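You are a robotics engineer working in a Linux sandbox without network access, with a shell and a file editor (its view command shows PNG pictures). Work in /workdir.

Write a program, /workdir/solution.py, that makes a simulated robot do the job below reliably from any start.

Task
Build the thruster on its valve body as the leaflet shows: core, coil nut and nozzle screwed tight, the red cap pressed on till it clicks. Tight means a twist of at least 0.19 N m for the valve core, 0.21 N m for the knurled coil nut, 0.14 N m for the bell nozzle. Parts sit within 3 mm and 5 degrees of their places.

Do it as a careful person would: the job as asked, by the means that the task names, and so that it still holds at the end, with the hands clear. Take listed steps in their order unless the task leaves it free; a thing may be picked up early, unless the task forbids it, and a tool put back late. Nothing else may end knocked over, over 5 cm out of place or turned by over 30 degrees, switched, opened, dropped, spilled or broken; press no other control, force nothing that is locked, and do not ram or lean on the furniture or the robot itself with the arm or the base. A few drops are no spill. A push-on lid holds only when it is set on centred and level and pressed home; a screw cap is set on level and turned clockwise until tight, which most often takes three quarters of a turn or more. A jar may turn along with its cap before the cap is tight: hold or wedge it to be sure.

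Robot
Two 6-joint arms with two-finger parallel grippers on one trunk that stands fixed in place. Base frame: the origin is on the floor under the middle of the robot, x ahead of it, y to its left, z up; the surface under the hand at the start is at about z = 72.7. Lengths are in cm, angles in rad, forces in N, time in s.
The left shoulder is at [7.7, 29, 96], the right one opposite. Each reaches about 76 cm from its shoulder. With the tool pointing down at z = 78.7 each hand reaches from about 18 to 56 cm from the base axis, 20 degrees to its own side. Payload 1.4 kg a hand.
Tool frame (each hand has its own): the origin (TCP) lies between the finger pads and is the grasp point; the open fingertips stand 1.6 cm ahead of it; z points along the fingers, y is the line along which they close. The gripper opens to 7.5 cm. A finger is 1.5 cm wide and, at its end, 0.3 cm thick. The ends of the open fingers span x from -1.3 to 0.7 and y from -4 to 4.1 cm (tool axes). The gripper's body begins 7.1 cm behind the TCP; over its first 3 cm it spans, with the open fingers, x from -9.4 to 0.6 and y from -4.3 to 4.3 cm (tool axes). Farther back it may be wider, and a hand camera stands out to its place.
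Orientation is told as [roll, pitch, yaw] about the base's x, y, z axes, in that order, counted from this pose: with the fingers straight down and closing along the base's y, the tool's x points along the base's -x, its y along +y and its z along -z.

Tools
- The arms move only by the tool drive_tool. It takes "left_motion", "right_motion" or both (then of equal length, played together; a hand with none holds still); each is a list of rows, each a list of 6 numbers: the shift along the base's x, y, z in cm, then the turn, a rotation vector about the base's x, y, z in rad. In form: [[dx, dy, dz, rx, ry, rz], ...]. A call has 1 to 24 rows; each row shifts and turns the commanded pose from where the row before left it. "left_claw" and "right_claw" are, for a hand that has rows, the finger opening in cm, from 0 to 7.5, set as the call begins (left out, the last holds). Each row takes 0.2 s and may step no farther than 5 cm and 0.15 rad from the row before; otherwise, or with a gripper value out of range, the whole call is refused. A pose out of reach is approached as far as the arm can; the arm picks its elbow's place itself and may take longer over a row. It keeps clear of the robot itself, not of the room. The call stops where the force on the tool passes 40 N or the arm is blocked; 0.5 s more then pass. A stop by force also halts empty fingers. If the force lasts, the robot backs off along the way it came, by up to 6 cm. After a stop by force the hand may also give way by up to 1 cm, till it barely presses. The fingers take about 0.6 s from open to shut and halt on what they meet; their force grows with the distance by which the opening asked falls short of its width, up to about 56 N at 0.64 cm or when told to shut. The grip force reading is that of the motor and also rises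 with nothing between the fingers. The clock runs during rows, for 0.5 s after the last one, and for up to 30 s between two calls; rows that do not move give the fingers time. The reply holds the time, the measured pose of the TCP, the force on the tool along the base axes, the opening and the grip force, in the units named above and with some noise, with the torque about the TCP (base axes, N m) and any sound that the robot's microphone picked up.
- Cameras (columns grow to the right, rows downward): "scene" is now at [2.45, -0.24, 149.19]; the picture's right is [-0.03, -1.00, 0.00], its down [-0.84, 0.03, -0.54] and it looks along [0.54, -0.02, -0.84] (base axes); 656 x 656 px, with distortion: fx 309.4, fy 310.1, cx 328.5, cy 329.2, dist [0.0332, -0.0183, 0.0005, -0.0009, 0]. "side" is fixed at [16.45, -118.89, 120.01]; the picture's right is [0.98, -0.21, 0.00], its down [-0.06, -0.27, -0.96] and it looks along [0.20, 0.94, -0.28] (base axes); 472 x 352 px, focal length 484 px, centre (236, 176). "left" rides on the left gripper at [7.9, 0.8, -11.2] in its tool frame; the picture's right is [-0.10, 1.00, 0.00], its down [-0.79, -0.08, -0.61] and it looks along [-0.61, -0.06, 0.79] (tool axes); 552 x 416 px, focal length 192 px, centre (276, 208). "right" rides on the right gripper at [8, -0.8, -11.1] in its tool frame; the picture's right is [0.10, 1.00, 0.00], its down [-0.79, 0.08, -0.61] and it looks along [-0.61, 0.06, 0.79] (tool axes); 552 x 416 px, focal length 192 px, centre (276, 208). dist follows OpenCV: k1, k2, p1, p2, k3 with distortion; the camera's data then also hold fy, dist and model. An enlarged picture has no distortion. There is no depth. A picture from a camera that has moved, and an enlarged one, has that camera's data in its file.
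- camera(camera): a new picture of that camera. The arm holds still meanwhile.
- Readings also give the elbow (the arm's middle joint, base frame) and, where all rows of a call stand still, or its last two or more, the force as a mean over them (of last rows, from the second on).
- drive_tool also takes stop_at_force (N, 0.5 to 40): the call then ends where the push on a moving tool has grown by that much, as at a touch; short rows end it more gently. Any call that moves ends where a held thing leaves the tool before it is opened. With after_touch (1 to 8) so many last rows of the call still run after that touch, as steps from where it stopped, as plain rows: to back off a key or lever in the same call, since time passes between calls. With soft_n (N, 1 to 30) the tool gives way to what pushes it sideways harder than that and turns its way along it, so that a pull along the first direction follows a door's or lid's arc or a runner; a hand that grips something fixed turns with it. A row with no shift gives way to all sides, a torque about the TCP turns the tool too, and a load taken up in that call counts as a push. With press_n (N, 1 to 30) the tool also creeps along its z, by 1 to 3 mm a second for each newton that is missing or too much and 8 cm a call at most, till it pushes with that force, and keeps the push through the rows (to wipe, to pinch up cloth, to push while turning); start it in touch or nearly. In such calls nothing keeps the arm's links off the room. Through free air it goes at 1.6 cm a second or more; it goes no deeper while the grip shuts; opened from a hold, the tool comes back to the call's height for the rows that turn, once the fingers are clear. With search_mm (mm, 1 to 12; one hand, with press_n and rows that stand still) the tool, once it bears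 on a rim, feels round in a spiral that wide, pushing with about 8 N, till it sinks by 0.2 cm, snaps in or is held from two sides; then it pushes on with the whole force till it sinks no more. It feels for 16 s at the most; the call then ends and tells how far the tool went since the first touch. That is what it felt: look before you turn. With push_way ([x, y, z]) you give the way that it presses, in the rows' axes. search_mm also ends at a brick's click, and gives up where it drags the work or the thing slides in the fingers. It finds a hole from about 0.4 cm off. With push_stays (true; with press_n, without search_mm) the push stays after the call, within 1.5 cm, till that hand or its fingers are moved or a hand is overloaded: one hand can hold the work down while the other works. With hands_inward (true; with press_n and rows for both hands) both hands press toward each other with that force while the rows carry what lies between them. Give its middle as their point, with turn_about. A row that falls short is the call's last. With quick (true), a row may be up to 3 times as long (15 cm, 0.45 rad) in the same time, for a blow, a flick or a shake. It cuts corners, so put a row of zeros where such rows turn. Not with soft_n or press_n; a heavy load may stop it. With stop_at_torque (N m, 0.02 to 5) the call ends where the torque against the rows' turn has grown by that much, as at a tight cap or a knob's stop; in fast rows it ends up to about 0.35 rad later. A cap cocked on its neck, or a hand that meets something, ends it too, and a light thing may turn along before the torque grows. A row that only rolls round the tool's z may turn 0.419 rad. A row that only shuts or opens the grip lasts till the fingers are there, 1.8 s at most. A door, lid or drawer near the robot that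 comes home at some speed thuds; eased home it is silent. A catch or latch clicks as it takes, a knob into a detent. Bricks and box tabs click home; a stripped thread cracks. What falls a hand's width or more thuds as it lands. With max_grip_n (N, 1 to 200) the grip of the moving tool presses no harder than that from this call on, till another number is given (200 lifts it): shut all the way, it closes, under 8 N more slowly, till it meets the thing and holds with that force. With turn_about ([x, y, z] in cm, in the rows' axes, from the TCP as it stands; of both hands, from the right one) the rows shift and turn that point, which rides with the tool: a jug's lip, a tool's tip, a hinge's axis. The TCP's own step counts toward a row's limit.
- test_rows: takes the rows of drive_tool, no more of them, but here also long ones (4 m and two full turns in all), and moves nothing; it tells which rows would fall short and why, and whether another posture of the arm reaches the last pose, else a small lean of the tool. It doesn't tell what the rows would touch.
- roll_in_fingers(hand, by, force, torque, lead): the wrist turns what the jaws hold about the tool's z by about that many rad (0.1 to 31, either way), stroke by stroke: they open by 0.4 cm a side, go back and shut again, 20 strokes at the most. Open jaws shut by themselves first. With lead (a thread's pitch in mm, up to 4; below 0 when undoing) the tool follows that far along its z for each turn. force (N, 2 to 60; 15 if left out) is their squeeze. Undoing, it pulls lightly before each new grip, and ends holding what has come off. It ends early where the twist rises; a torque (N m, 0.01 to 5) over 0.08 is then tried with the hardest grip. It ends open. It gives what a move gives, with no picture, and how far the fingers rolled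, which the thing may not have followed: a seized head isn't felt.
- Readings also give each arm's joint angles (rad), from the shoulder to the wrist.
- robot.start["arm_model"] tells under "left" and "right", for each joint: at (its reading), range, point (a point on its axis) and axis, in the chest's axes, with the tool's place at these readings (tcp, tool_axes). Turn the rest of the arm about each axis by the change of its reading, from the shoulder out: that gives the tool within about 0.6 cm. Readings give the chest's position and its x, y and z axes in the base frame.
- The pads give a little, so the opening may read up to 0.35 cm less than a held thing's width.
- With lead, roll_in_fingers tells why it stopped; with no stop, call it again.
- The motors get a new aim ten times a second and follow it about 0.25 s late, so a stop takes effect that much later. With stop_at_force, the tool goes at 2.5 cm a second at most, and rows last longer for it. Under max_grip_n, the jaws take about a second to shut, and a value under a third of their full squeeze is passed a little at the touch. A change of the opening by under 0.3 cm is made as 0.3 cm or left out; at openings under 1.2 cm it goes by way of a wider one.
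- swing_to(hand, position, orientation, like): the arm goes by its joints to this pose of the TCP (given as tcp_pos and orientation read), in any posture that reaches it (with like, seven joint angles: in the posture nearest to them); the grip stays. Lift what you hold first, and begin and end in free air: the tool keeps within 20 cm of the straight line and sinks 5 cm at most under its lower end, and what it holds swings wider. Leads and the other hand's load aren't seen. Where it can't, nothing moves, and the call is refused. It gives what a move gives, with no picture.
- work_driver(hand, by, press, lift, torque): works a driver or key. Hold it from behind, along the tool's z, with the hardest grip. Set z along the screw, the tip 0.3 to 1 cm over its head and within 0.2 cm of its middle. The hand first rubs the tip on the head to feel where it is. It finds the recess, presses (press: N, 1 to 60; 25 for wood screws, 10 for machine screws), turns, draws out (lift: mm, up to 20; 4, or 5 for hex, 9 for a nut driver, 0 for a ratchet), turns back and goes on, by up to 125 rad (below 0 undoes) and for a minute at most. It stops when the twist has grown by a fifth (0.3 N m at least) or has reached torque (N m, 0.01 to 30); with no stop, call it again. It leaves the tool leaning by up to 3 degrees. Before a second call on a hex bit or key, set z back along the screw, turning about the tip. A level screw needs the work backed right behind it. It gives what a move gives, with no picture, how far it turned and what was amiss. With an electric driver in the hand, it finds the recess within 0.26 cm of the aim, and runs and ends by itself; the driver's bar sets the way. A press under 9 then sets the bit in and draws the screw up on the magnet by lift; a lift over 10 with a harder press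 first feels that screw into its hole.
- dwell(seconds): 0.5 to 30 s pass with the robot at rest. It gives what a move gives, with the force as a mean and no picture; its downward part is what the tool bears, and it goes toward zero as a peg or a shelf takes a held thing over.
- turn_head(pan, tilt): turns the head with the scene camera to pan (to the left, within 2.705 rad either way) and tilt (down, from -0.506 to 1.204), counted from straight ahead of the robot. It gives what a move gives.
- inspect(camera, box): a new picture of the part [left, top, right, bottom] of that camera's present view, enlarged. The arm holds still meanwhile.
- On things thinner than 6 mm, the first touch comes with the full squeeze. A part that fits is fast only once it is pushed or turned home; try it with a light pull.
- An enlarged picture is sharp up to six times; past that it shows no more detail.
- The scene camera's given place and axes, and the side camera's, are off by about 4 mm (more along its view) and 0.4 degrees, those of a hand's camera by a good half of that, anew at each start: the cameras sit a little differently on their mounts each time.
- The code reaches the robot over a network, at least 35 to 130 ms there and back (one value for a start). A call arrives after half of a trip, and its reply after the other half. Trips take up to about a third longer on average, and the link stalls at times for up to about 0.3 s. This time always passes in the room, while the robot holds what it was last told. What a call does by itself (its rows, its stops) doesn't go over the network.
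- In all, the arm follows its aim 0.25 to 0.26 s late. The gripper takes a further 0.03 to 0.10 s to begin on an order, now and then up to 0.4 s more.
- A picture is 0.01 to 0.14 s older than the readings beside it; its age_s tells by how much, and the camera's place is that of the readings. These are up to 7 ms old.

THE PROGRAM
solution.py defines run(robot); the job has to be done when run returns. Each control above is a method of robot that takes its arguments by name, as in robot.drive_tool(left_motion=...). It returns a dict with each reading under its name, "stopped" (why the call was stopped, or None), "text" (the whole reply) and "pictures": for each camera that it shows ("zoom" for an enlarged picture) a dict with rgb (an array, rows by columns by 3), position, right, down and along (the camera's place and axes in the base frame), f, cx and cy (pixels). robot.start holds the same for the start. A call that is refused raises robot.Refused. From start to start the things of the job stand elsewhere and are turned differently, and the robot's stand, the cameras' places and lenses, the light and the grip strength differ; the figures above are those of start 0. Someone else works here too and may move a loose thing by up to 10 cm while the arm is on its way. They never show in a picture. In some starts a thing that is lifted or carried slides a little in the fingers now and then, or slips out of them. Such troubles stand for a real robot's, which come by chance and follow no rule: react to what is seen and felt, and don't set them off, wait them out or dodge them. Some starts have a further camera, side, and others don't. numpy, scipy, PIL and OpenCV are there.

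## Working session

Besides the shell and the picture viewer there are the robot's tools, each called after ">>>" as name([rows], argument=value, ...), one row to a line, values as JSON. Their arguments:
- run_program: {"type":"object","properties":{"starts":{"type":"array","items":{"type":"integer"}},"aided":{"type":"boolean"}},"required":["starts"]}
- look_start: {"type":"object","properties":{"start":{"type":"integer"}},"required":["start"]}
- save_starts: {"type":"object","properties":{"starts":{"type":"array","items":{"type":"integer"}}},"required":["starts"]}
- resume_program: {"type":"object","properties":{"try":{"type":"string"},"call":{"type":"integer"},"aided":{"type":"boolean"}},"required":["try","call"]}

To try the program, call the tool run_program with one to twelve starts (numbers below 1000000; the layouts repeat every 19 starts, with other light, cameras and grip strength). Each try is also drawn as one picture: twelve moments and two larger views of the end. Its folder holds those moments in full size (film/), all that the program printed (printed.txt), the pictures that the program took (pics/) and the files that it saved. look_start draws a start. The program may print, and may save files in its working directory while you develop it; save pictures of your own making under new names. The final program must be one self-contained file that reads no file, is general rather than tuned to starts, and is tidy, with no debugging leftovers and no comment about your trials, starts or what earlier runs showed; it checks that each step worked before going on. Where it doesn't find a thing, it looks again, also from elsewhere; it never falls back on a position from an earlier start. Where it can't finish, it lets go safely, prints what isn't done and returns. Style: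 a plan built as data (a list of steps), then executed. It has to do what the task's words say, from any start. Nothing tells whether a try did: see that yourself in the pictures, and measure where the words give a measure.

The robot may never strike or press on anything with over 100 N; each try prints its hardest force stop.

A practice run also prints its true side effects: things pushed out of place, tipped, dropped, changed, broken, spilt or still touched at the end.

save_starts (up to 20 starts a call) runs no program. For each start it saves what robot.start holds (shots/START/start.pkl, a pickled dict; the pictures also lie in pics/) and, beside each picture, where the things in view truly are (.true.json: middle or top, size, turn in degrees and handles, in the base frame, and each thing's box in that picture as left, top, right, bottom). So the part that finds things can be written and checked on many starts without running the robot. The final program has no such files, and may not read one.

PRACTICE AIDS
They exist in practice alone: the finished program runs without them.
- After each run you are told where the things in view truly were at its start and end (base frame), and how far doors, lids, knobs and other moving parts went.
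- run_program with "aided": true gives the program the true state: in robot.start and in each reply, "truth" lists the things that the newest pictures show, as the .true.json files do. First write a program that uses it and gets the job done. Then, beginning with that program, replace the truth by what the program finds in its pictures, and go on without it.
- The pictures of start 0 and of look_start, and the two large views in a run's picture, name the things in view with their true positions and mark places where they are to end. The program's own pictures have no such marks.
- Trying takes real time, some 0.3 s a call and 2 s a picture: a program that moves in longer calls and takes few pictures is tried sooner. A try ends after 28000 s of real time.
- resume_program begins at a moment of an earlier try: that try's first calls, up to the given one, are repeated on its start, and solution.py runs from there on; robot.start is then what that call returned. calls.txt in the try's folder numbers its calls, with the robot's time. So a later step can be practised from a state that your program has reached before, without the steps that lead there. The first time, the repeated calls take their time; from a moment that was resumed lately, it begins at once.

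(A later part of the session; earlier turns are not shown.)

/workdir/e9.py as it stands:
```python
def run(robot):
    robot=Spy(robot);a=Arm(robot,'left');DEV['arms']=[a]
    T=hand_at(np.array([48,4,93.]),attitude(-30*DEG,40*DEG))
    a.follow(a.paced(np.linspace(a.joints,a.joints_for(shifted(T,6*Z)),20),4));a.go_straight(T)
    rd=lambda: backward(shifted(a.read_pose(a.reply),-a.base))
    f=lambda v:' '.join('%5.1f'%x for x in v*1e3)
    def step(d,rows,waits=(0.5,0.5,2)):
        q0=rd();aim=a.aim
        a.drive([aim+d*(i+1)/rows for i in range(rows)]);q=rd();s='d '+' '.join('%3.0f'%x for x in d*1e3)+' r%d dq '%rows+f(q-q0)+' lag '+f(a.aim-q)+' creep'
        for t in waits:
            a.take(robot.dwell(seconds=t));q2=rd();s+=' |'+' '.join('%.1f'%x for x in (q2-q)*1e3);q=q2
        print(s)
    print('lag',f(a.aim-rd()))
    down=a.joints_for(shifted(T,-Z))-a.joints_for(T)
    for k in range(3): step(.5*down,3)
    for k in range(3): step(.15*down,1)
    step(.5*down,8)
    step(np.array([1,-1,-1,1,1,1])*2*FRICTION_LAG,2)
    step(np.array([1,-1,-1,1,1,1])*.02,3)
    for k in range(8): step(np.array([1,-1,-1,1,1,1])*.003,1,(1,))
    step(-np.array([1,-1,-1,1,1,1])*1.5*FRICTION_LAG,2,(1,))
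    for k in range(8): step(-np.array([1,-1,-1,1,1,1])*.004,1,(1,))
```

>>> run_program(starts=[5], aided=true)

```text
start 5: the program ran to its end; ended at 100 s after 72 calls; force stops 0; side effects: none; picture: runs/021_start5/film.png
truly, at the start (base frame, cm): sintered gas filter middle [25.1, 12.6, 74.0], turned -83.0 degrees; solenoid coil middle [54.4, 24.8, 74.1], turned 119.0 degrees; coil shield middle [54.2, -30.0, 73.6], turned 93.0 degrees; valve core middle [40.9, -18.4, 74.8], turned 116.0 degrees; knurled coil nut middle [30.2, 0.1, 73.4], turned -103.0 degrees; bell nozzle middle [48.3, -7.2, 74.3], turned 123.0 degrees; nozzle dust cap middle [42.9, 45.5, 73.5], turned 14.0 degrees; mirror segment middle [39.0, -57.0, 73.5], turned -96.0 degrees; mirror segment middle [47.5, -57.0, 73.5], turned -76.0 degrees; mirror segment middle [39.0, -66.0, 73.5], turned -70.0 degrees; mirror segment middle [47.5, -66.0, 73.5], turned -87.0 degrees; leaflet middle [71.5, 12.9, 86.0], turned -89.0 degrees
truly, at the end (base frame, cm): sintered gas filter middle [25.1, 12.6, 74.0], turned -83.0 degrees; solenoid coil middle [54.4, 24.8, 74.1], turned 119.0 degrees; coil shield middle [54.2, -30.0, 73.6], turned 93.0 degrees; valve core middle [40.9, -18.4, 74.8], turned 116.0 degrees; knurled coil nut middle [30.2, 0.1, 73.4], turned -103.0 degrees; bell nozzle middle [48.3, -7.2, 74.3], turned 123.0 degrees; nozzle dust cap middle [42.9, 45.5, 73.5], turned 14.0 degrees; leaflet middle [71.5, 12.9, 86.0], turned -89.0 degrees; mirror segment middle [39.0, -57.0, 73.5], turned -96.0 degrees; mirror segment middle [47.5, -57.0, 73.5], turned -76.0 degrees; mirror segment middle [39.0, -66.0, 73.5], turned -70.0 degrees; mirror segment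 middle [47.5, -66.0, 73.5], turned -87.0 degrees
 |0.1 0.1 -1.7 4.6 0.3 0.9 |0.2 -1.1 0.9 -1.8 0.1 -0.3 |1.3 0.4 -2.6 1.1 -0.1 -0.3
d   3  -3  -3   3   3   3 r1 dq   0.5  -1.0  -5.9   6.9   1.0   3.4 lag   9.0 -30.6 -21.5  29.0  19.6  10.3 creep |0.6 -0.9 -0.0 0.9 -0.4 -0.5
d   3  -3  -3   3   3   3 r1 dq   2.6  -0.7  -3.1   2.3   5.4   0.1 lag   8.7 -32.1 -21.3  28.9  17.6  13.6 creep |-0.6 -1.1 0.5 -1.1 3.3 1.1
d   3  -3  -3   3   3   3 r1 dq   3.3   0.5  -9.1  10.6   0.3   0.7 lag   9.0 -34.5 -15.7  22.3  17.1  14.9 creep |-0.0 -0.2 -1.1 3.4 1.1 1.7
d   3  -3  -3   3   3   3 r1 dq   5.6  -7.2   1.2  -1.2  -1.0   1.9 lag   6.5 -30.0 -18.8  23.0  20.0  14.2 creep |0.1 -1.0 0.8 -1.8 0.1 -0.3
d   3  -3  -3   3   3   3 r1 dq   0.3   0.3  -1.5   1.9   7.1   1.3 lag   9.1 -32.3 -21.1  26.0  15.8  16.2 creep |0.6 -1.4 1.4 -2.0 0.2 0.9
d   3  -3  -3   3   3   3 r1 dq   6.2   0.3  -6.1   5.7   0.9   4.3 lag   5.3 -34.2 -19.5  25.2  17.7  13.9 creep |1.0 -0.7 -4.1 3.6 -1.9 -0.1
d   3  -3  -3   3   3   3 r1 dq  -1.1  -5.1   2.6  -2.6  10.0   3.3 lag   8.4 -31.3 -21.0  27.2  12.6  13.8 creep |0.2 0.5 -2.7 2.4 0.9 -0.1
d   3  -3  -3   3   3   3 r1 dq   4.6  -3.8  -0.4   0.9  -1.0   3.7 lag   6.6 -31.0 -20.9  26.9  15.7  13.2 creep |0.2 -0.5 -1.8 2.4 1.6 2.8
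d -15  44  27 -42 -38 -28 r2 dq  -5.9   1.2   3.8  -5.7  -6.7  -3.1 lag  -2.6  11.7   4.1 -11.7 -16.6 -15.0 creep |0.3 0.0 0.9 -1.1 -2.2 -0.2
d  -4   4   4  -4  -4  -4 r1 dq  -1.0   0.6  -0.2   0.7  -0.8  -5.1 lag  -5.9  15.1   7.4 -15.3 -17.7 -13.7 creep |-0.2 0.5 0.1 -0.6 -0.9 -2.0
d  -4   4   4  -4  -4  -4 r1 dq  -4.7  -0.7   2.2  -1.7  -0.8   1.3 lag  -4.9  19.2   9.2 -17.0 -20.0 -17.0 creep |-0.5 0.9 -1.0 1.1 -0.1 -1.0
d  -4   4   4  -4  -4  -4 r1 dq  -1.5   1.0  -1.8   1.2  -5.8  -1.8 lag  -6.9  21.3  16.0 -23.3 -18.1 -18.2 creep |-0.7 0.1 1.5 -2.6 0.6 0.4
d  -4   4   4  -4  -4  -4 r1 dq  -2.3   0.2   2.7  -7.3  -3.0  -0.9 lag  -7.9  24.9  15.7 -17.4 -19.7 -21.7 creep |-2.6 0.3 0.3 -0.3 0.6 -4.7
d  -4   4   4  -4  -4  -4 r1 dq  -4.3  -0.2   3.8  -1.8  -2.6  -0.3 lag  -5.0  28.9  15.6 -19.2 -21.6 -20.6 creep |0.1 0.9 -0.2 1.0 -4.3 -4.4
d  -4   4   4  -4  -4  -4 r1 dq  -3.5   3.8   2.1  -2.9   0.1   0.7 lag  -5.6  28.2  17.7 -21.4 -21.4 -20.9 creep |-0.1 1.5 0.1 0.1 -4.8 -5.0
d  -4   4   4  -4  -4  -4 r1 dq  -1.1   1.8   4.3  -4.2  -2.5  -1.3 lag  -8.4  28.9  17.3 -21.2 -18.1 -18.7 creep |-1.9 0.5 1.1 -2.8 -2.3 -1.7
d  -4   4   4  -4  -4  -4 r1 dq  -5.4   2.8   2.6  -1.3   0.9   0.6 lag  -5.2  29.6  17.6 -21.2 -20.7 -21.6 creep |-0.3 -1.7 5.7 -4.0 -1.1 -1.3
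```

```bash
cd /workdir; head -14 runs/021_start5/printed.txt
```

```text
lag  -1.5  26.1  20.2 -28.7 -22.4  10.8
d   0   4  14 -19   0   0 r3 dq   0.5   1.8  18.3 -26.3  -4.4   0.2 lag  -2.0  28.5  16.2 -21.0 -18.0  10.6 creep |0.0 0.1 0.3 -1.4 0.0 -0.1 |-0.1 0.6 -0.2 0.5 0.0 0.1 |-0.7 -0.7 2.6 -1.9 0.5 0.5
d   0   4  14 -19   0   0 r3 dq   0.5   4.6   9.1 -14.8  -2.3  -0.4 lag  -1.7  28.1  18.7 -22.0 -16.2  10.4 creep |0.3 0.6 1.2 -1.8 -0.2 -0.3 |-0.1 -0.3 0.4 -0.1 0.1 0.1 |0.3 -0.8 3.1 -1.3 -0.2 -0.2
d   0   4  14 -19   0   0 r3 dq  -0.4   5.4  10.3 -15.7   0.2   0.3 lag  -1.9  27.5  17.9 -21.6 -16.1  10.5 creep |-0.0 0.8 -0.2 -1.6 0.1 -0.0 |-0.1 -0.1 1.0 -0.9 0.1 0.1 |-0.9 0.2 0.8 -0.0 0.5 0.7
d   0   1   4  -6   0   0 r1 dq  -0.2   0.8  -1.0  -0.8   0.2   0.2 lag  -0.5  27.1  21.6 -23.9 -16.9   9.5 creep |-0.1 -0.1 1.0 -0.9 0.1 0.1 |-0.1 -0.1 1.0 -0.9 0.1 0.1 |2.0 0.4 3.0 -2.6 -3.4 -1.5
d   0   1   4  -6   0   0 r1 dq  -1.2   0.3   3.6  -6.8   1.9   0.8 lag  -1.1  27.9  17.4 -18.4 -15.6  10.0 creep |0.0 0.3 3.9 -1.2 -1.1 0.1 |-0.1 -0.1 1.0 -0.9 0.1 0.1 |0.0 1.7 -0.5 0.9 0.9 0.0
d   0   1   4  -6   0   0 r1 dq  -0.5  -0.3   1.8  -3.5   0.4   0.3 lag  -0.5  27.6  15.5 -19.3 -15.9   9.5 creep |0.6 1.1 -1.0 1.8 -0.5 -0.4 |0.1 -0.3 1.2 -1.0 -0.0 -0.1 |-0.2 1.0 -0.4 1.4 0.7 1.0
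d   0   4  14 -19   0   0 r8 dq  -0.2   1.0  14.9 -19.0  -0.1   0.8 lag  -0.8  29.0  15.0 -21.1 -16.0   8.2 creep |0.0 -0.5 1.7 -3.2 0.1 -0.1 |-0.1 0.0 1.2 -1.2 0.1 0.1 |-0.0 0.6 0.3 0.1 -1.0 0.1
d  20 -58 -36  56  50  38 r2 dq  11.1  -3.1  -3.8   6.1  17.6  28.9 lag   8.2 -26.1 -20.3  33.1  17.3  17.2 creep |1.9 -0.4 -0.3 0.6 0.0 2.4 |0.1 -0.0 -1.2 1.2 -0.1 -0.1 |0.6 -1.7 0.9 -1.3 -0.2 -0.6
d  20 -20 -20  20  20  20 r3 dq  17.7 -14.9 -12.0  15.7  19.7  24.4 lag   7.9 -29.1 -27.8  36.8  17.9  11.1 creep |0.1 0.1 -1.7 4.6 0.3 0.9 |0.2 -1.1 0.9 -1.8 0.1 -0.3 |1.3 0.4 -2.6 1.1 -0.1 -0.3
d   3  -3  -3   3   3   3 r1 dq   0.5  -1.0  -5.9   6.9   1.0   3.4 lag   9.0 -30.6 -21.5  29.0  19.6  10.3 creep |0.6 -0.9 -0.0 0.9 -0.4 -0.5
d   3  -3  -3   3   3   3 r1 dq   2.6  -0.7  -3.1   2.3   5.4   0.1 lag   8.7 -32.1 -21.3  28.9  17.6  13.6 creep |-0.6 -1.1 0.5 -1.1 3.3 1.1
d   3  -3  -3   3   3   3 r1 dq   3.3   0.5  -9.1  10.6   0.3   0.7 lag   9.0 -34.5 -15.7  22.3  17.1  14.9 creep |-0.0 -0.2 -1.1 3.4 1.1 1.7
d   3  -3  -3   3   3   3 r1 dq   5.6  -7.2   1.2  -1.2  -1.0   1.9 lag   6.5 -30.0 -18.8  23.0  20.0  14.2 creep |0.1 -1.0 0.8 -1.8 0.1 -0.3
```

```bash
cd /workdir && ls -la && cat mk.sh && wc -l src/*.py devtools.py e8.py e9.py
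```

```text
total 316
drwxr-xr-x  8 agent agent  4096 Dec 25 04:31 .
drwxr-xr-x 22 root  root   4096 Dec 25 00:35 ..
-rw-r--r--  1 agent agent   553 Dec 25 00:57 an2.py
-rw-r--r--  1 agent agent  1103 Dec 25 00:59 an3.py
-rw-r--r--  1 agent agent  1633 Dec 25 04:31 an4.py
-rw-r--r--  1 agent agent  1325 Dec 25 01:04 c1.py
-rw-r--r--  1 agent agent  1265 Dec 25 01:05 c2.py
-rw-r--r--  1 agent agent  2132 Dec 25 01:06 c3.py
-rw-r--r--  1 agent agent  3666 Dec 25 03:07 devtools.py
-rw-r--r--  1 agent agent  1217 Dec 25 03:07 dv.py
-rw-r--r--  1 agent agent   794 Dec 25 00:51 e1.py
-rw-r--r--  1 agent agent  1048 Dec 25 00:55 e2.py
-rw-r--r--  1 agent agent  1787 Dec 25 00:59 e3.py
-rw-r--r--  1 agent agent  2331 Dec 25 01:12 e4.py
-rw-r--r--  1 agent agent  3811 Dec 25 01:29 e5.py
-rw-r--r--  1 agent agent  1131 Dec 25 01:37 e6.py
-rw-r--r--  1 agent agent   682 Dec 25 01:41 e7.py
-rw-r--r--  1 agent agent  1288 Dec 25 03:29 e8.py
-rw-r--r--  1 agent agent  1185 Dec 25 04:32 e9.py
-rw-r--r--  1 agent agent  2969 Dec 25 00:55 explib.py
-rw-r--r--  1 agent agent  9329 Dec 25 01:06 fit0.py
-rw-r--r--  1 agent agent  1421 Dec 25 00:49 kin.py
-rw-r--r--  1 agent agent 65466 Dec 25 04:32 lib.py
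-rwxr-xr-x  1 agent agent   146 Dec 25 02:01 mk.sh
-rw-r--r--  1 agent agent   583 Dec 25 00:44 mont.py
drwxr-xr-x  2 agent agent  4096 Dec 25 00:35 pics
drwxr-xr-x 55 agent agent  4096 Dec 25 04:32 runs
drwxr-xr-x 21 agent agent  4096 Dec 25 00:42 shots
-rw-r--r--  1 agent agent 70317 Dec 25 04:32 solution.py
drwxr-xr-x  2 agent agent  4096 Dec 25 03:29 src
drwxr-xr-x  3 agent agent  4096 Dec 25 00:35 start0
-rw-r--r--  1 agent agent   387 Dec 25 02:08 sv.py
-rw-r--r--  1 agent agent   729 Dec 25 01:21 t1.py
-rw-r--r--  1 agent agent   607 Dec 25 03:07 t10.py
-rw-r--r--  1 agent agent  2505 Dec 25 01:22 t2.py
-rw-r--r--  1 agent agent  2437 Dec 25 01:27 t2b.py
-rw-r--r--  1 agent agent   558 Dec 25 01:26 t3.py
-rw-r--r--  1 agent agent   488 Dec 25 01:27 t4.py
-rw-r--r--  1 agent agent  1026 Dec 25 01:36 t5.py
-rw-r--r--  1 agent agent  1131 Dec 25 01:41 t6.py
-rw-r--r--  1 agent agent  1671 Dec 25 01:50 t7.py
-rw-r--r--  1 agent agent   476 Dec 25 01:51 t8.py
-rw-r--r--  1 agent agent  1202 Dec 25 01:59 t9.py
drwxr-xr-x  2 agent agent  4096 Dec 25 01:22 v
#!/bin/sh
cd /workdir; cat src/p* > lib.py; cat lib.py devtools.py $1 > solution.py; python -c "import ast;ast.parse(open('solution.py').read())"
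  128 src/p1_geometry.py
  289 src/p2_vision.py
  208 src/p3_arm.py
  208 src/p4_bench.py
  153 src/p5_planner.py
  297 src/p6_work.py
   61 devtools.py
   26 e8.py
   22 e9.py
 1392 total
```

```bash
cd /workdir && cat src/p1_geometry.py src/p2_vision.py
```

```text
"""Builds the cold gas thruster on its valve body, step by step as the leaflet shows.

Lengths are in cm, angles in rad. A pose is a 4 x 4 matrix. A part's own frame has its
origin in the middle of its foot and z along its axis, pointing up once it is mounted.
"""
import itertools
from dataclasses import dataclass, replace

import cv2
import numpy as np
from scipy.linalg import block_diag
from scipy.optimize import least_squares
from scipy.spatial.transform import Rotation

DEG = np.pi / 180
X, Y, Z = np.eye(3)


class Trouble(Exception):
    """A step did not work out."""


# ------------------------------------------------------------------ geometry

def rot(vector):
    return cv2.Rodrigues(np.asarray(vector, float))[0]


def rotvec(matrix):
    return Rotation.from_matrix(matrix).as_rotvec()


def unit(vector):
    return vector / np.linalg.norm(vector, axis=-1, keepdims=True)


def pose(axes=np.eye(3), place=(0, 0, 0)):
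    result = np.eye(4)
    result[:3, :3], result[:3, 3] = axes, place
    return result


def inverse(a):
    return pose(a[:3, :3].T, -a[:3, :3].T @ a[:3, 3])


def apply(a, points):
    return np.asarray(points, float) @ a[:3, :3].T + a[:3, 3]


def shifted(a, by):
    return pose(a[:3, :3], a[:3, 3] + by)


def turned(a, vector, about):
    turn = rot(vector)
    return pose(turn @ a[:3, :3], about + turn @ (a[:3, 3] - about))


def between(a, b, share):
    turn = rotvec(b[:3, :3] @ a[:3, :3].T)
    return pose(rot(share * turn) @ a[:3, :3], a[:3, 3] + share * (b[:3, 3] - a[:3, 3]))


def turn_onto(a, b):
    """The shortest rotation vector that takes direction a to direction b."""
    axis = np.cross(a, b)
    size = np.linalg.norm(axis)
    return axis / max(size, 1e-12) * np.arctan2(size, a @ b)


def heading(vector):
    return np.arctan2(vector[1], vector[0])


# ------------------------------------------------------------------ kinematics

FINGERS_DOWN = np.diag([-1.0, 1.0, -1.0])
SHOULDER_OUT, UPPER_ARM, FOREARM, FOREARM_KINK, WRIST_LINK = 2.0, 26.4, 25.224, 0.2402, 7.4
WRIST_TO_TCP = np.array([4.4, 0.0, 16.63])
JOINT_LOW = np.array([-2.5, -1.536, 0.6, -1.536, -1.536, -2.059])
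JOINT_HIGH = np.array([2.5, 2.059, 3.054, 1.536, 1.536, 2.059])


def attitude(azimuth, lean):
    """Tool axes with the fingers closing level and leaning from straight down to an azimuth."""
    return rot(azimuth * Z) @ rot(-lean * Y) @ FINGERS_DOWN


def forward(joints):
    """The tool's pose, counted from the arm's first axis at the shoulder's height."""
    swing, shoulder, elbow, pitch, sway, roll = joints
    fore, hand = shoulder + elbow - FOREARM_KINK, shoulder + elbow + pitch - np.pi
    out = SHOULDER_OUT + UPPER_ARM * np.sin(shoulder) + FOREARM * np.sin(fore) - WRIST_LINK * np.sin(hand)
    up = UPPER_ARM * np.cos(shoulder) + FOREARM * np.cos(fore) - WRIST_LINK * np.cos(hand)
    axes = rot(swing * Z) @ rot(hand * Y) @ rot(sway * X) @ rot(roll * Z) @ FINGERS_DOWN
    return pose(axes, np.array([out * np.cos(swing), out * np.sin(swing), up]) + axes @ WRIST_TO_TCP)


def backward(poses):
    """Joint angles for one pose or an array of poses; too far away, the elbow is straight."""
    axes = poses[..., :3, :3]
    wrist = poses[..., :3, 3] - axes @ WRIST_TO_TCP
    swing = np.arctan2(wrist[..., 1], wrist[..., 0])
    cos, sin = np.cos(swing)[..., None], np.sin(swing)[..., None]
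    m = axes @ FINGERS_DOWN
    radial, sideways = cos * m[..., 0, :] + sin * m[..., 1, :], cos * m[..., 1, :] - sin * m[..., 0, :]
    hand = np.arctan2(radial[..., 2], m[..., 2, 2])
    sway = -np.arcsin(np.clip(sideways[..., 2], -1, 1))
    roll = np.arctan2(sideways[..., 0], sideways[..., 1])
    out = np.hypot(wrist[..., 0], wrist[..., 1]) + WRIST_LINK * np.sin(hand) - SHOULDER_OUT
    up = wrist[..., 2] + WRIST_LINK * np.cos(hand)
    bend = np.arccos(np.clip((out ** 2 + up ** 2 - UPPER_ARM ** 2 - FOREARM ** 2) / (2 * UPPER_ARM * FOREARM), -1, 1))
    shoulder = np.arctan2(out, up) - np.arctan2(FOREARM * np.sin(bend), UPPER_ARM + FOREARM * np.cos(bend))
    elbow = bend + FOREARM_KINK
    return np.stack([swing, shoulder, elbow, hand + np.pi - shoulder - elbow, sway, roll], -1)


def twist(a, b):
    """Shift and turn that take pose a to pose b."""
    return np.r_[b[:3, 3] - a[:3, 3], rotvec(b[:3, :3] @ a[:3, :3].T)]


def jacobian(joints):
    here = forward(joints)
    return np.array([twist(here, forward(joints + step)) for step in 1e-4 * np.eye(6)]).T / 1e-4


# ------------------------------------------------------------------ shapes

SIGHT_STEPS = np.r_[np.arange(0.06, 1.0, 0.08), np.arange(1.0, 4.0, 0.15), np.arange(4.0, 14.0, 0.35)]


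def sight_lines(points, eye):
    return points[:, None] + SIGHT_STEPS[:, None] * unit(eye - points)[:, None]


class Shape:
    """A thing as a camera sees it: turned solids and blocks, and the rings and lines on them.

    A turned solid is (x, y, outside, inside), each side a list of (radius, z) from the foot up.
    A ring is (x, y, radius, z), a line two points, a block its lowest and its highest corner.
    """

    def __init__(self, solids=(), rings=(), blocks=(), lines=()):
        self.solids = [(x, y, np.array(outside, float), np.array(inside, float).reshape(-1, 2))
                       for x, y, outside, inside in solids]
        self.rings = np.array(rings, float).reshape(-1, 4)
        self.blocks = np.array(blocks, float).reshape(-1, 2, 3)
        self.lines = np.array(lines, float).reshape(-1, 2, 3)
        self.flanks = [(x, y, *a, *b) for x, y, outside, _ in self.solids
                       for a, b in zip(outside, outside[1:]) if b[1] - a[1] > 0.55]

    def carrying(self, other, height):
        solids = [(x, y, outside + (0, height), inside + (0, height)) for x, y, outside, inside in other.solids]
        return Shape(self.solids + solids, np.vstack([self.rings, other.rings + (0, 0, 0, height)]),
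                     self.blocks, self.lines)

    def contains(self, points, slack=0.03):
        hit = np.zeros(points.shape[:-1], bool)
        for x, y, outside, inside in self.solids:
            near = (points[..., 2] > outside[0, 1] + slack) & (points[..., 2] < outside[-1, 1] - slack)
            chosen = points[near]
            radius, z = np.hypot(chosen[:, 0] - x, chosen[:, 1] - y), chosen[:, 2]
            solid = radius < np.interp(z, outside[:, 1], outside[:, 0]) - slack
            if len(inside):
                solid &= radius > np.interp(z, inside[:, 1], inside[:, 0], -1, -1) + slack
            hit[near] |= solid
        for low, high in self.blocks:
            hit |= ((points > low + slack) & (points < high - slack)).all(-1)
        return hit

    def hull(self):
        """Points round each ring."""
        angle = np.linspace(0, 2 * np.pi, 12, endpoint=False)
        return np.vstack([np.c_[x + radius * np.cos(angle), y + radius * np.sin(angle), np.full(12, z)]
                          for x, y, radius, z in self.rings])

    def edges(self, eye):
        """Points on the edges that can be seen from the eye, and the edges' directions there."""
        points, directions, lines = [], [], list(self.lines)
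        for x, y, radius, z in self.rings:
            count = int(10 + 14 * radius)
            angle = heading(eye - (x, y, 0)) + (np.arange(count) + 0.5) * 2 * np.pi / count
            cos, sin = np.cos(angle), np.sin(angle)
            points.append(np.c_[x + radius * cos, y + radius * sin, np.full(count, z)])
            directions.append(np.c_[-sin, cos, np.zeros(count)])
        for x, y, r1, z1, r2, z2 in self.flanks:
            grazing = (r1 + (r2 - r1) / (z2 - z1) * (eye[2] - z1)) / np.hypot(eye[0] - x, eye[1] - y)
            for side in (-1, 1) if abs(grazing) < 0.95 else ():
                angle = heading(eye - (x, y, 0)) + side * np.arccos(grazing)
                lines.append(np.array([(x + r * np.cos(angle), y + r * np.sin(angle), z)
                                       for r, z in ((r1, z1), (r2, z2))]))
        for a, b in lines:
            count = int(min(3 + 3 * np.linalg.norm(b - a), 14))
            points.append(a + (np.arange(1, count + 1) / (count + 1))[:, None] * (b - a))
            directions.append(np.tile(unit(b - a), (count, 1)))
        points, directions = np.vstack(points), np.vstack(directions)
        seen = ~self.contains(sight_lines(points, eye)).any(1)
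        return points[seen], directions[seen]


def turned_shape(outside, inside, rings):
    return Shape([(0, 0, outside, inside)], [(0, 0, radius, z) for radius, z in rings])


def valve_body():
    def rim(x, y, z):
        corners = [(-x, -y, z), (x, -y, z), (x, y, z), (-x, y, z)]
        return list(zip(corners, corners[1:] + corners[:1]))

    signs = list(itertools.product((-1, 1), repeat=2))
    screws = [(3.6 * a, 5.1 * b) for a, b in signs]
    boss = (0, 0, [(1.41, 3.2), (1.41, 4.45), (1.345, 4.55)], [(1.05, 3.3), (1.05, 4.47), (1.11, 4.55)])
    return Shape(solids=[boss] + [(x, y, [(0.39, 0.9), (0.39, 1.4)], []) for x, y in screws],
                 rings=[(0, 0, 1.345, 4.55), (0, 0, 1.11, 4.55)]
                 + [(x, y, radius, 1.4) for x, y in screws for radius in (0.195, 0.385)],
                 blocks=[((-4.42, -5.92, 0), (4.42, 5.92, 0.96)), ((-2.14, -2.14, 0), (2.14, 2.14, 3.26))],
                 lines=rim(4.42, 5.92, 0.96) + rim(2.14, 2.14, 3.26)
                 + [((2.14 * a, 2.14 * b, 1.0), (2.14 * a, 2.14 * b, 3.2)) for a, b in signs])


BODY, BOSS_TOP = valve_body(), 4.55
LEAFLET_CORNERS = np.array([(0, -21, 0.2), (0, 21, 0.2), (15.2, 21, 26.4), (15.2, -21, 26.4)])
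LEAFLET = Shape(lines=[(a + (b - a) * share, a + (b - a) * (share + 0.5)) for share in (0, 0.5)
                       for a, b in zip(LEAFLET_CORNERS, np.roll(LEAFLET_CORNERS, 1, 0))])
FILTER_SHAPE = turned_shape([(0.88, 0), (1.0, 0.12), (1.0, 2.48), (0.88, 2.6)], [],
                      [(0.88, 0), (1.0, 0.12), (1.0, 2.48), (0.88, 2.6)])
CORE_SHAPE = turned_shape([(2.08, 0), (2.18, 0.1), (2.18, 3.2), (2.08, 3.3), (0.8, 3.301), (0.8, 6.34),
                     (0.6, 6.341), (0.6, 7.94), (0.4, 7.941), (0.4, 9.1)], [(1.6, 0), (1.47, 0.15), (1.47, 2.6)],
                    [(2.08, 0), (1.47, 0.15), (2.18, 0.3), (2.18, 2.7), (2.18, 3.2), (0.8, 6.34),
                     (0.6, 7.94), (0.4, 9.1)])
COIL_SHAPE = turned_shape([(1.95, 0), (2.0, 0.05), (2.0, 2.75), (1.95, 2.8)],
                    [(0.99, 0), (0.85, 0.15), (0.85, 2.65), (0.99, 2.8)],
                    [(2.0, 0.05), (0.99, 0), (1.95, 2.8), (0.99, 2.8), (0.85, 2.65)])
SHIELD_SHAPE = turned_shape([(2.4, 0), (2.4, 1.85), (2.36, 1.9)], [(2.06, 0), (2.06, 1.5), (0.86, 1.501), (0.86, 1.9)],
                      [(2.4, 0), (2.06, 0), (2.36, 1.9), (0.87, 1.9)])
NUT_SHAPE = turned_shape([(1.1, 0), (1.1, 0.22), (1.44, 0.221), (1.49, 0.36), (1.49, 1.2), (1.4, 1.35)],
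                         [(0.61, 0), (0.61, 1.3), (0.66, 1.35)],
                         [(1.1, 0.02), (1.45, 0.29), (1.4, 1.35), (0.66, 1.35), (0.61, 1.3)])
NOZZLE_SHAPE = turned_shape([(1.15, 0), (1.23, 0.08), (1.23, 1.36), (0.53, 1.93), (1.35, 3.5), (1.86, 4.6),
                       (1.9, 4.61), (1.9, 5.42), (1.82, 5.5)], [(0.3, 2.2), (1.68, 5.5)],
                      [(1.23, 0.08), (0.45, 0), (1.23, 1.36), (1.9, 4.6), (1.9, 5.42), (1.68, 5.5)])
CAP_SHAPE = turned_shape([(2.25, 0), (2.3, 0.05), (2.3, 1.5), (2.18, 1.62)], [(1.95, 0), (1.95, 1.1)],
                   [(2.3, 0.05), (1.95, 0), (2.3, 1.5), (2.18, 1.62)])


# ------------------------------------------------------------------ pictures

EDGE_BINS = 8


@dataclass
class Match:
    """Where a shape stands, and how much of its outline the picture bears out."""
    pose: np.ndarray
    quality: float


@dataclass
class Leeway:
    """How far a shape may be off a guess: within a plane and across it, tilted against it and turned in it."""
    normal: np.ndarray
    sideways: float
    across: float
    tilt: float
    turn: float

    def firmness(self):
        along = np.outer(self.normal, self.normal)
        flat = np.eye(3) - along
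        return block_diag(flat / self.sideways ** 2 + along / self.across ** 2,
                          flat / self.tilt ** 2 + along / self.turn ** 2)


class Picture:
    def __init__(self, shot, where=None):
        self.rgb, self.focal = np.asarray(shot["rgb"], np.uint8), shot["f"]
        self.centre = np.array([shot["cx"], shot["cy"]], float)
        self.size = np.array(self.rgb.shape[1::-1])
        axes = np.array([shot["right"], shot["down"], shot["along"]]).T
        self.pose = pose(Rotation.from_matrix(axes).as_matrix(), shot["position"]) if where is None else where
        self.soft = cv2.GaussianBlur(self.rgb.astype(np.float32), (0, 0), 0.8)
        self.grain = 1.5 + 1.5 * np.median(np.linalg.norm(np.diff(self.soft[::4], axis=1), axis=2))
        self.edge_maps = {}

    def pixels(self, points):
        return points[..., :2] / np.maximum(points[..., 2:], 0.1) * self.focal + self.centre

    def rays(self, pixels):
        return np.concatenate([(pixels - self.centre) / self.focal, np.ones_like(pixels[..., :1])], -1)

    def outline(self, shape, where, cover=None):
        """A shape's visible edge points in the camera's frame, their pixels and their normals."""
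        points, directions = shape.edges(inverse(where)[:3, 3])
        points, directions = apply(where, points), directions @ where[:3, :3].T
        pixels = self.pixels(points)
        along = unit(self.pixels(points + 1e-3 * directions) - pixels + 1e-12)
        keep = ((pixels > 2) & (pixels < self.size - 2)).all(1)
        if cover:
            keep &= ~cover(sight_lines(points, np.zeros(3))).any(1)
        return points[keep], pixels[keep], along[keep, ::-1] * (-1, 1)

    def nearest_edges(self, pixels, normals, spread):
        """For each pixel: the way along its normal to the likeliest edge, and how clear that is."""
        steps = np.arange(-int(2.5 * spread + 2), int(2.5 * spread + 2) + 0.1, 0.5)
        strips = []
        for aside in (-1.5, 0.0, 1.5):
            at = pixels[:, None] + steps[:, None] * normals[:, None] + aside * (normals[:, ::-1] * (1, -1))[:, None]
            at = (at - 0.5).astype(np.float32)
            strips.append(cv2.remap(self.soft, at[..., 0], at[..., 1], cv2.INTER_LINEAR, None, cv2.BORDER_REPLICATE))
        mean = sum(strips) / 3
        across = np.linalg.norm(mean[:, 2:] - mean[:, :-2], axis=2)
        along = np.linalg.norm(strips[2] - strips[0], axis=2)[:, 2:-2] / 3
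        before, peak, after = across[:, :-2], across[:, 1:-1], across[:, 2:]
        crest = (peak > before) & (peak >= after)
        offset = steps[2:-2] + crest * 0.25 * (before - after) / np.minimum(before - 2 * peak + after, -1e-6)
        clear = crest * peak ** 2 / (peak ** 2 + 4 * along ** 2 + self.grain ** 2)
        best = np.arange(len(pixels)), (clear * peak ** 0.3 * np.exp(-0.5 * (offset / spread) ** 2)).argmax(1)
        return offset[best], clear[best]

    def edge_map(self, shrink):
        """How clearly an edge of each direction runs near each pixel of the shrunk picture."""
        if shrink not in self.edge_maps:
            small = cv2.resize(self.soft, None, fx=1 / shrink, fy=1 / shrink, interpolation=cv2.INTER_AREA)
            du, dv = (cv2.Sobel(small, cv2.CV_32F, *order) / 8 for order in ((1, 0), (0, 1)))
            uu, uv, vv = (du * du).sum(2), (du * dv).sum(2), (dv * dv).sum(2)
            energy = uu + vv
            clear = energy / (energy + 2 * self.grain ** 2 + 0.5 * cv2.blur(energy, (7, 7)))
            maps = []
            for angle in np.arange(EDGE_BINS) * np.pi / EDGE_BINS:
                cos, sin = float(np.cos(angle)), float(np.sin(angle))
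                share = (cos * cos * uu + 2 * cos * sin * uv + sin * sin * vv) / (energy + 1e-6)
                maps.append(cv2.GaussianBlur(cv2.dilate(clear * share ** 4, np.ones((3, 3))), (0, 0), 0.7))
            self.edge_maps[shrink] = np.pad(maps, ((0, 0), (0, 200 // shrink), (0, 200 // shrink)))
        return self.edge_maps[shrink]

    def slide(self, shape, where, leeway, cover=None):
        """Slides the outline within the leeway's plane to where it meets the most edges."""
        points, pixels, normals = self.outline(shape, where, cover)
        if len(points) < 20:
            return Match(where, 0.0)
        shrink = int(np.clip(pixels.std(0).max() / 14, 1, 4))
        maps = self.edge_map(shrink)
        count = int(leeway.sideways * self.focal / points[:, 2].mean() / shrink / 1.3) + 1
        steps = np.linspace(-leeway.sideways, leeway.sideways, 2 * count + 1)
        shifts = np.dstack(np.meshgrid(steps, steps)).reshape(-1, 2) @ np.linalg.svd(leeway.normal[None])[2][1:]
        moves = np.round((self.pixels(points.mean(0) + shifts) - self.pixels(points.mean(0))) / shrink).astype(int)
        bins = np.round(np.arctan2(normals[:, 1], normals[:, 0]) * EDGE_BINS / np.pi).astype(int) % EDGE_BINS
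        cells = np.ravel_multi_index((bins, *(pixels[:, ::-1] / shrink).astype(int).T), maps.shape, "clip")
        score = maps.take(cells + (moves @ (1, maps.shape[2]))[:, None], mode="clip").mean(1)
        return Match(shifted(where, shifts[score.argmax()]), float(score.max()))

    def fit(self, shape, where, leeway, cover=None, spreads=(4, 3, 3, 2, 1.5, 1, 1, 1)):
        """Draws the outline onto the picture's edges, in all six ways that the leeway allows."""
        start, firmness = where, leeway.firmness()
        for spread in spreads:
            points, pixels, normals = self.outline(shape, where, cover)
            if len(points) < 20:
                return Match(where, 0.0)
            offset, clear = self.nearest_edges(pixels, normals, spread)
            middle = points.mean(0)
            slope = np.c_[normals, -(normals * (pixels - self.centre)).sum(1) / self.focal] * self.focal / points[:, 2:]
            slopes = np.c_[slope, np.cross(points - middle, slope)]
            home = np.r_[apply(start @ inverse(where), middle) - middle, rotvec(start[:3, :3] @ where[:3, :3].T)]
            step = np.zeros(6)
            for _ in range(4):
                weight = clear / (1 + ((slopes @ step - offset) / (0.6 * spread)) ** 2) / (1.5 * spread) ** 2
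                step = np.linalg.solve(slopes.T @ (weight[:, None] * slopes) + firmness,
                                       slopes.T @ (weight * offset) + firmness @ home)
            where = shifted(turned(where, step[3:], middle), step[:3])
        return Match(where, float(np.mean(clear * np.exp(-0.5 * (slopes @ step - offset) ** 2))))

    def locate(self, shape, guesses, leeway, cover=None, tries=3):
        """The best match near any of the guesses. Poses, leeway and cover are in the base frame."""
        back = inverse(self.pose)
        leeway = replace(leeway, normal=back[:3, :3] @ leeway.normal)
        hides = cover and (lambda points: cover(apply(self.pose, points)))
        slid = sorted((self.slide(shape, back @ guess, leeway, hides) for guess in guesses), key=lambda m: -m.quality)
        best = max((self.fit(shape, match.pose, leeway, hides) for match in slid[:tries]), key=lambda m: m.quality)
        return Match(self.pose @ best.pose, best.quality)

    def refine(self, shape, match, leeway, cover=None):
        """Tries the match nearer and farther too: only its size tells how far away a thing is."""
        sight = unit(match.pose[:3, 3] - self.pose[:3, 3])
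        guesses = [shifted(match.pose, depth * sight) for depth in (-0.6, -0.3, 0, 0.3, 0.6)]
        return self.locate(shape, guesses, replace(leeway, normal=sight, sideways=0.12, across=0.4), cover, len(guesses))

    def region(self, points):
        """The pixels within the hull of points in the base frame."""
        mask = np.zeros(self.rgb.shape[:2], np.uint8)
        corners = np.clip(self.pixels(apply(inverse(self.pose), points)), -3000, 3000).astype(np.int32)
        return cv2.fillConvexPoly(mask, cv2.convexHull(corners), 1).astype(bool)

    def at_height(self, pixels, height):
        rays = self.rays(np.asarray(pixels, float)) @ self.pose[:3, :3].T
        return self.pose[:3, 3] + rays * (height - self.pose[2, 3]) / rays[..., 2:]


class Camera:
    """Takes enlarged pictures of chosen places."""

    def __init__(self, robot, name):
        self.robot, self.name, self.whole = robot, name, Picture(robot.start["pictures"][name])

    def picture(self, points, rim, where=None):
        """A picture of the points and of rim cm round them. A camera that moves is told where it is."""
        view = self.whole
        seen = apply(inverse(view.pose if where is None else where), points).reshape(-1, 3)
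        depth = np.maximum(seen[:, 2:], 3.0)
        low, high = ((seen[:, :2] - rim) / depth).min(0), ((seen[:, :2] + rim) / depth).max(0)
        size = view.size * np.clip(((high - low) * view.focal / view.size).max(), 1 / 6, 1)
        corner = np.clip((low + high) / 2 * view.focal + view.centre - size / 2, 0, view.size - size)
        reply = self.robot.inspect(camera=self.name, box=np.round(np.r_[corner, corner + size]).astype(int).tolist())
        return Picture(reply["pictures"]["zoom"], where)
```

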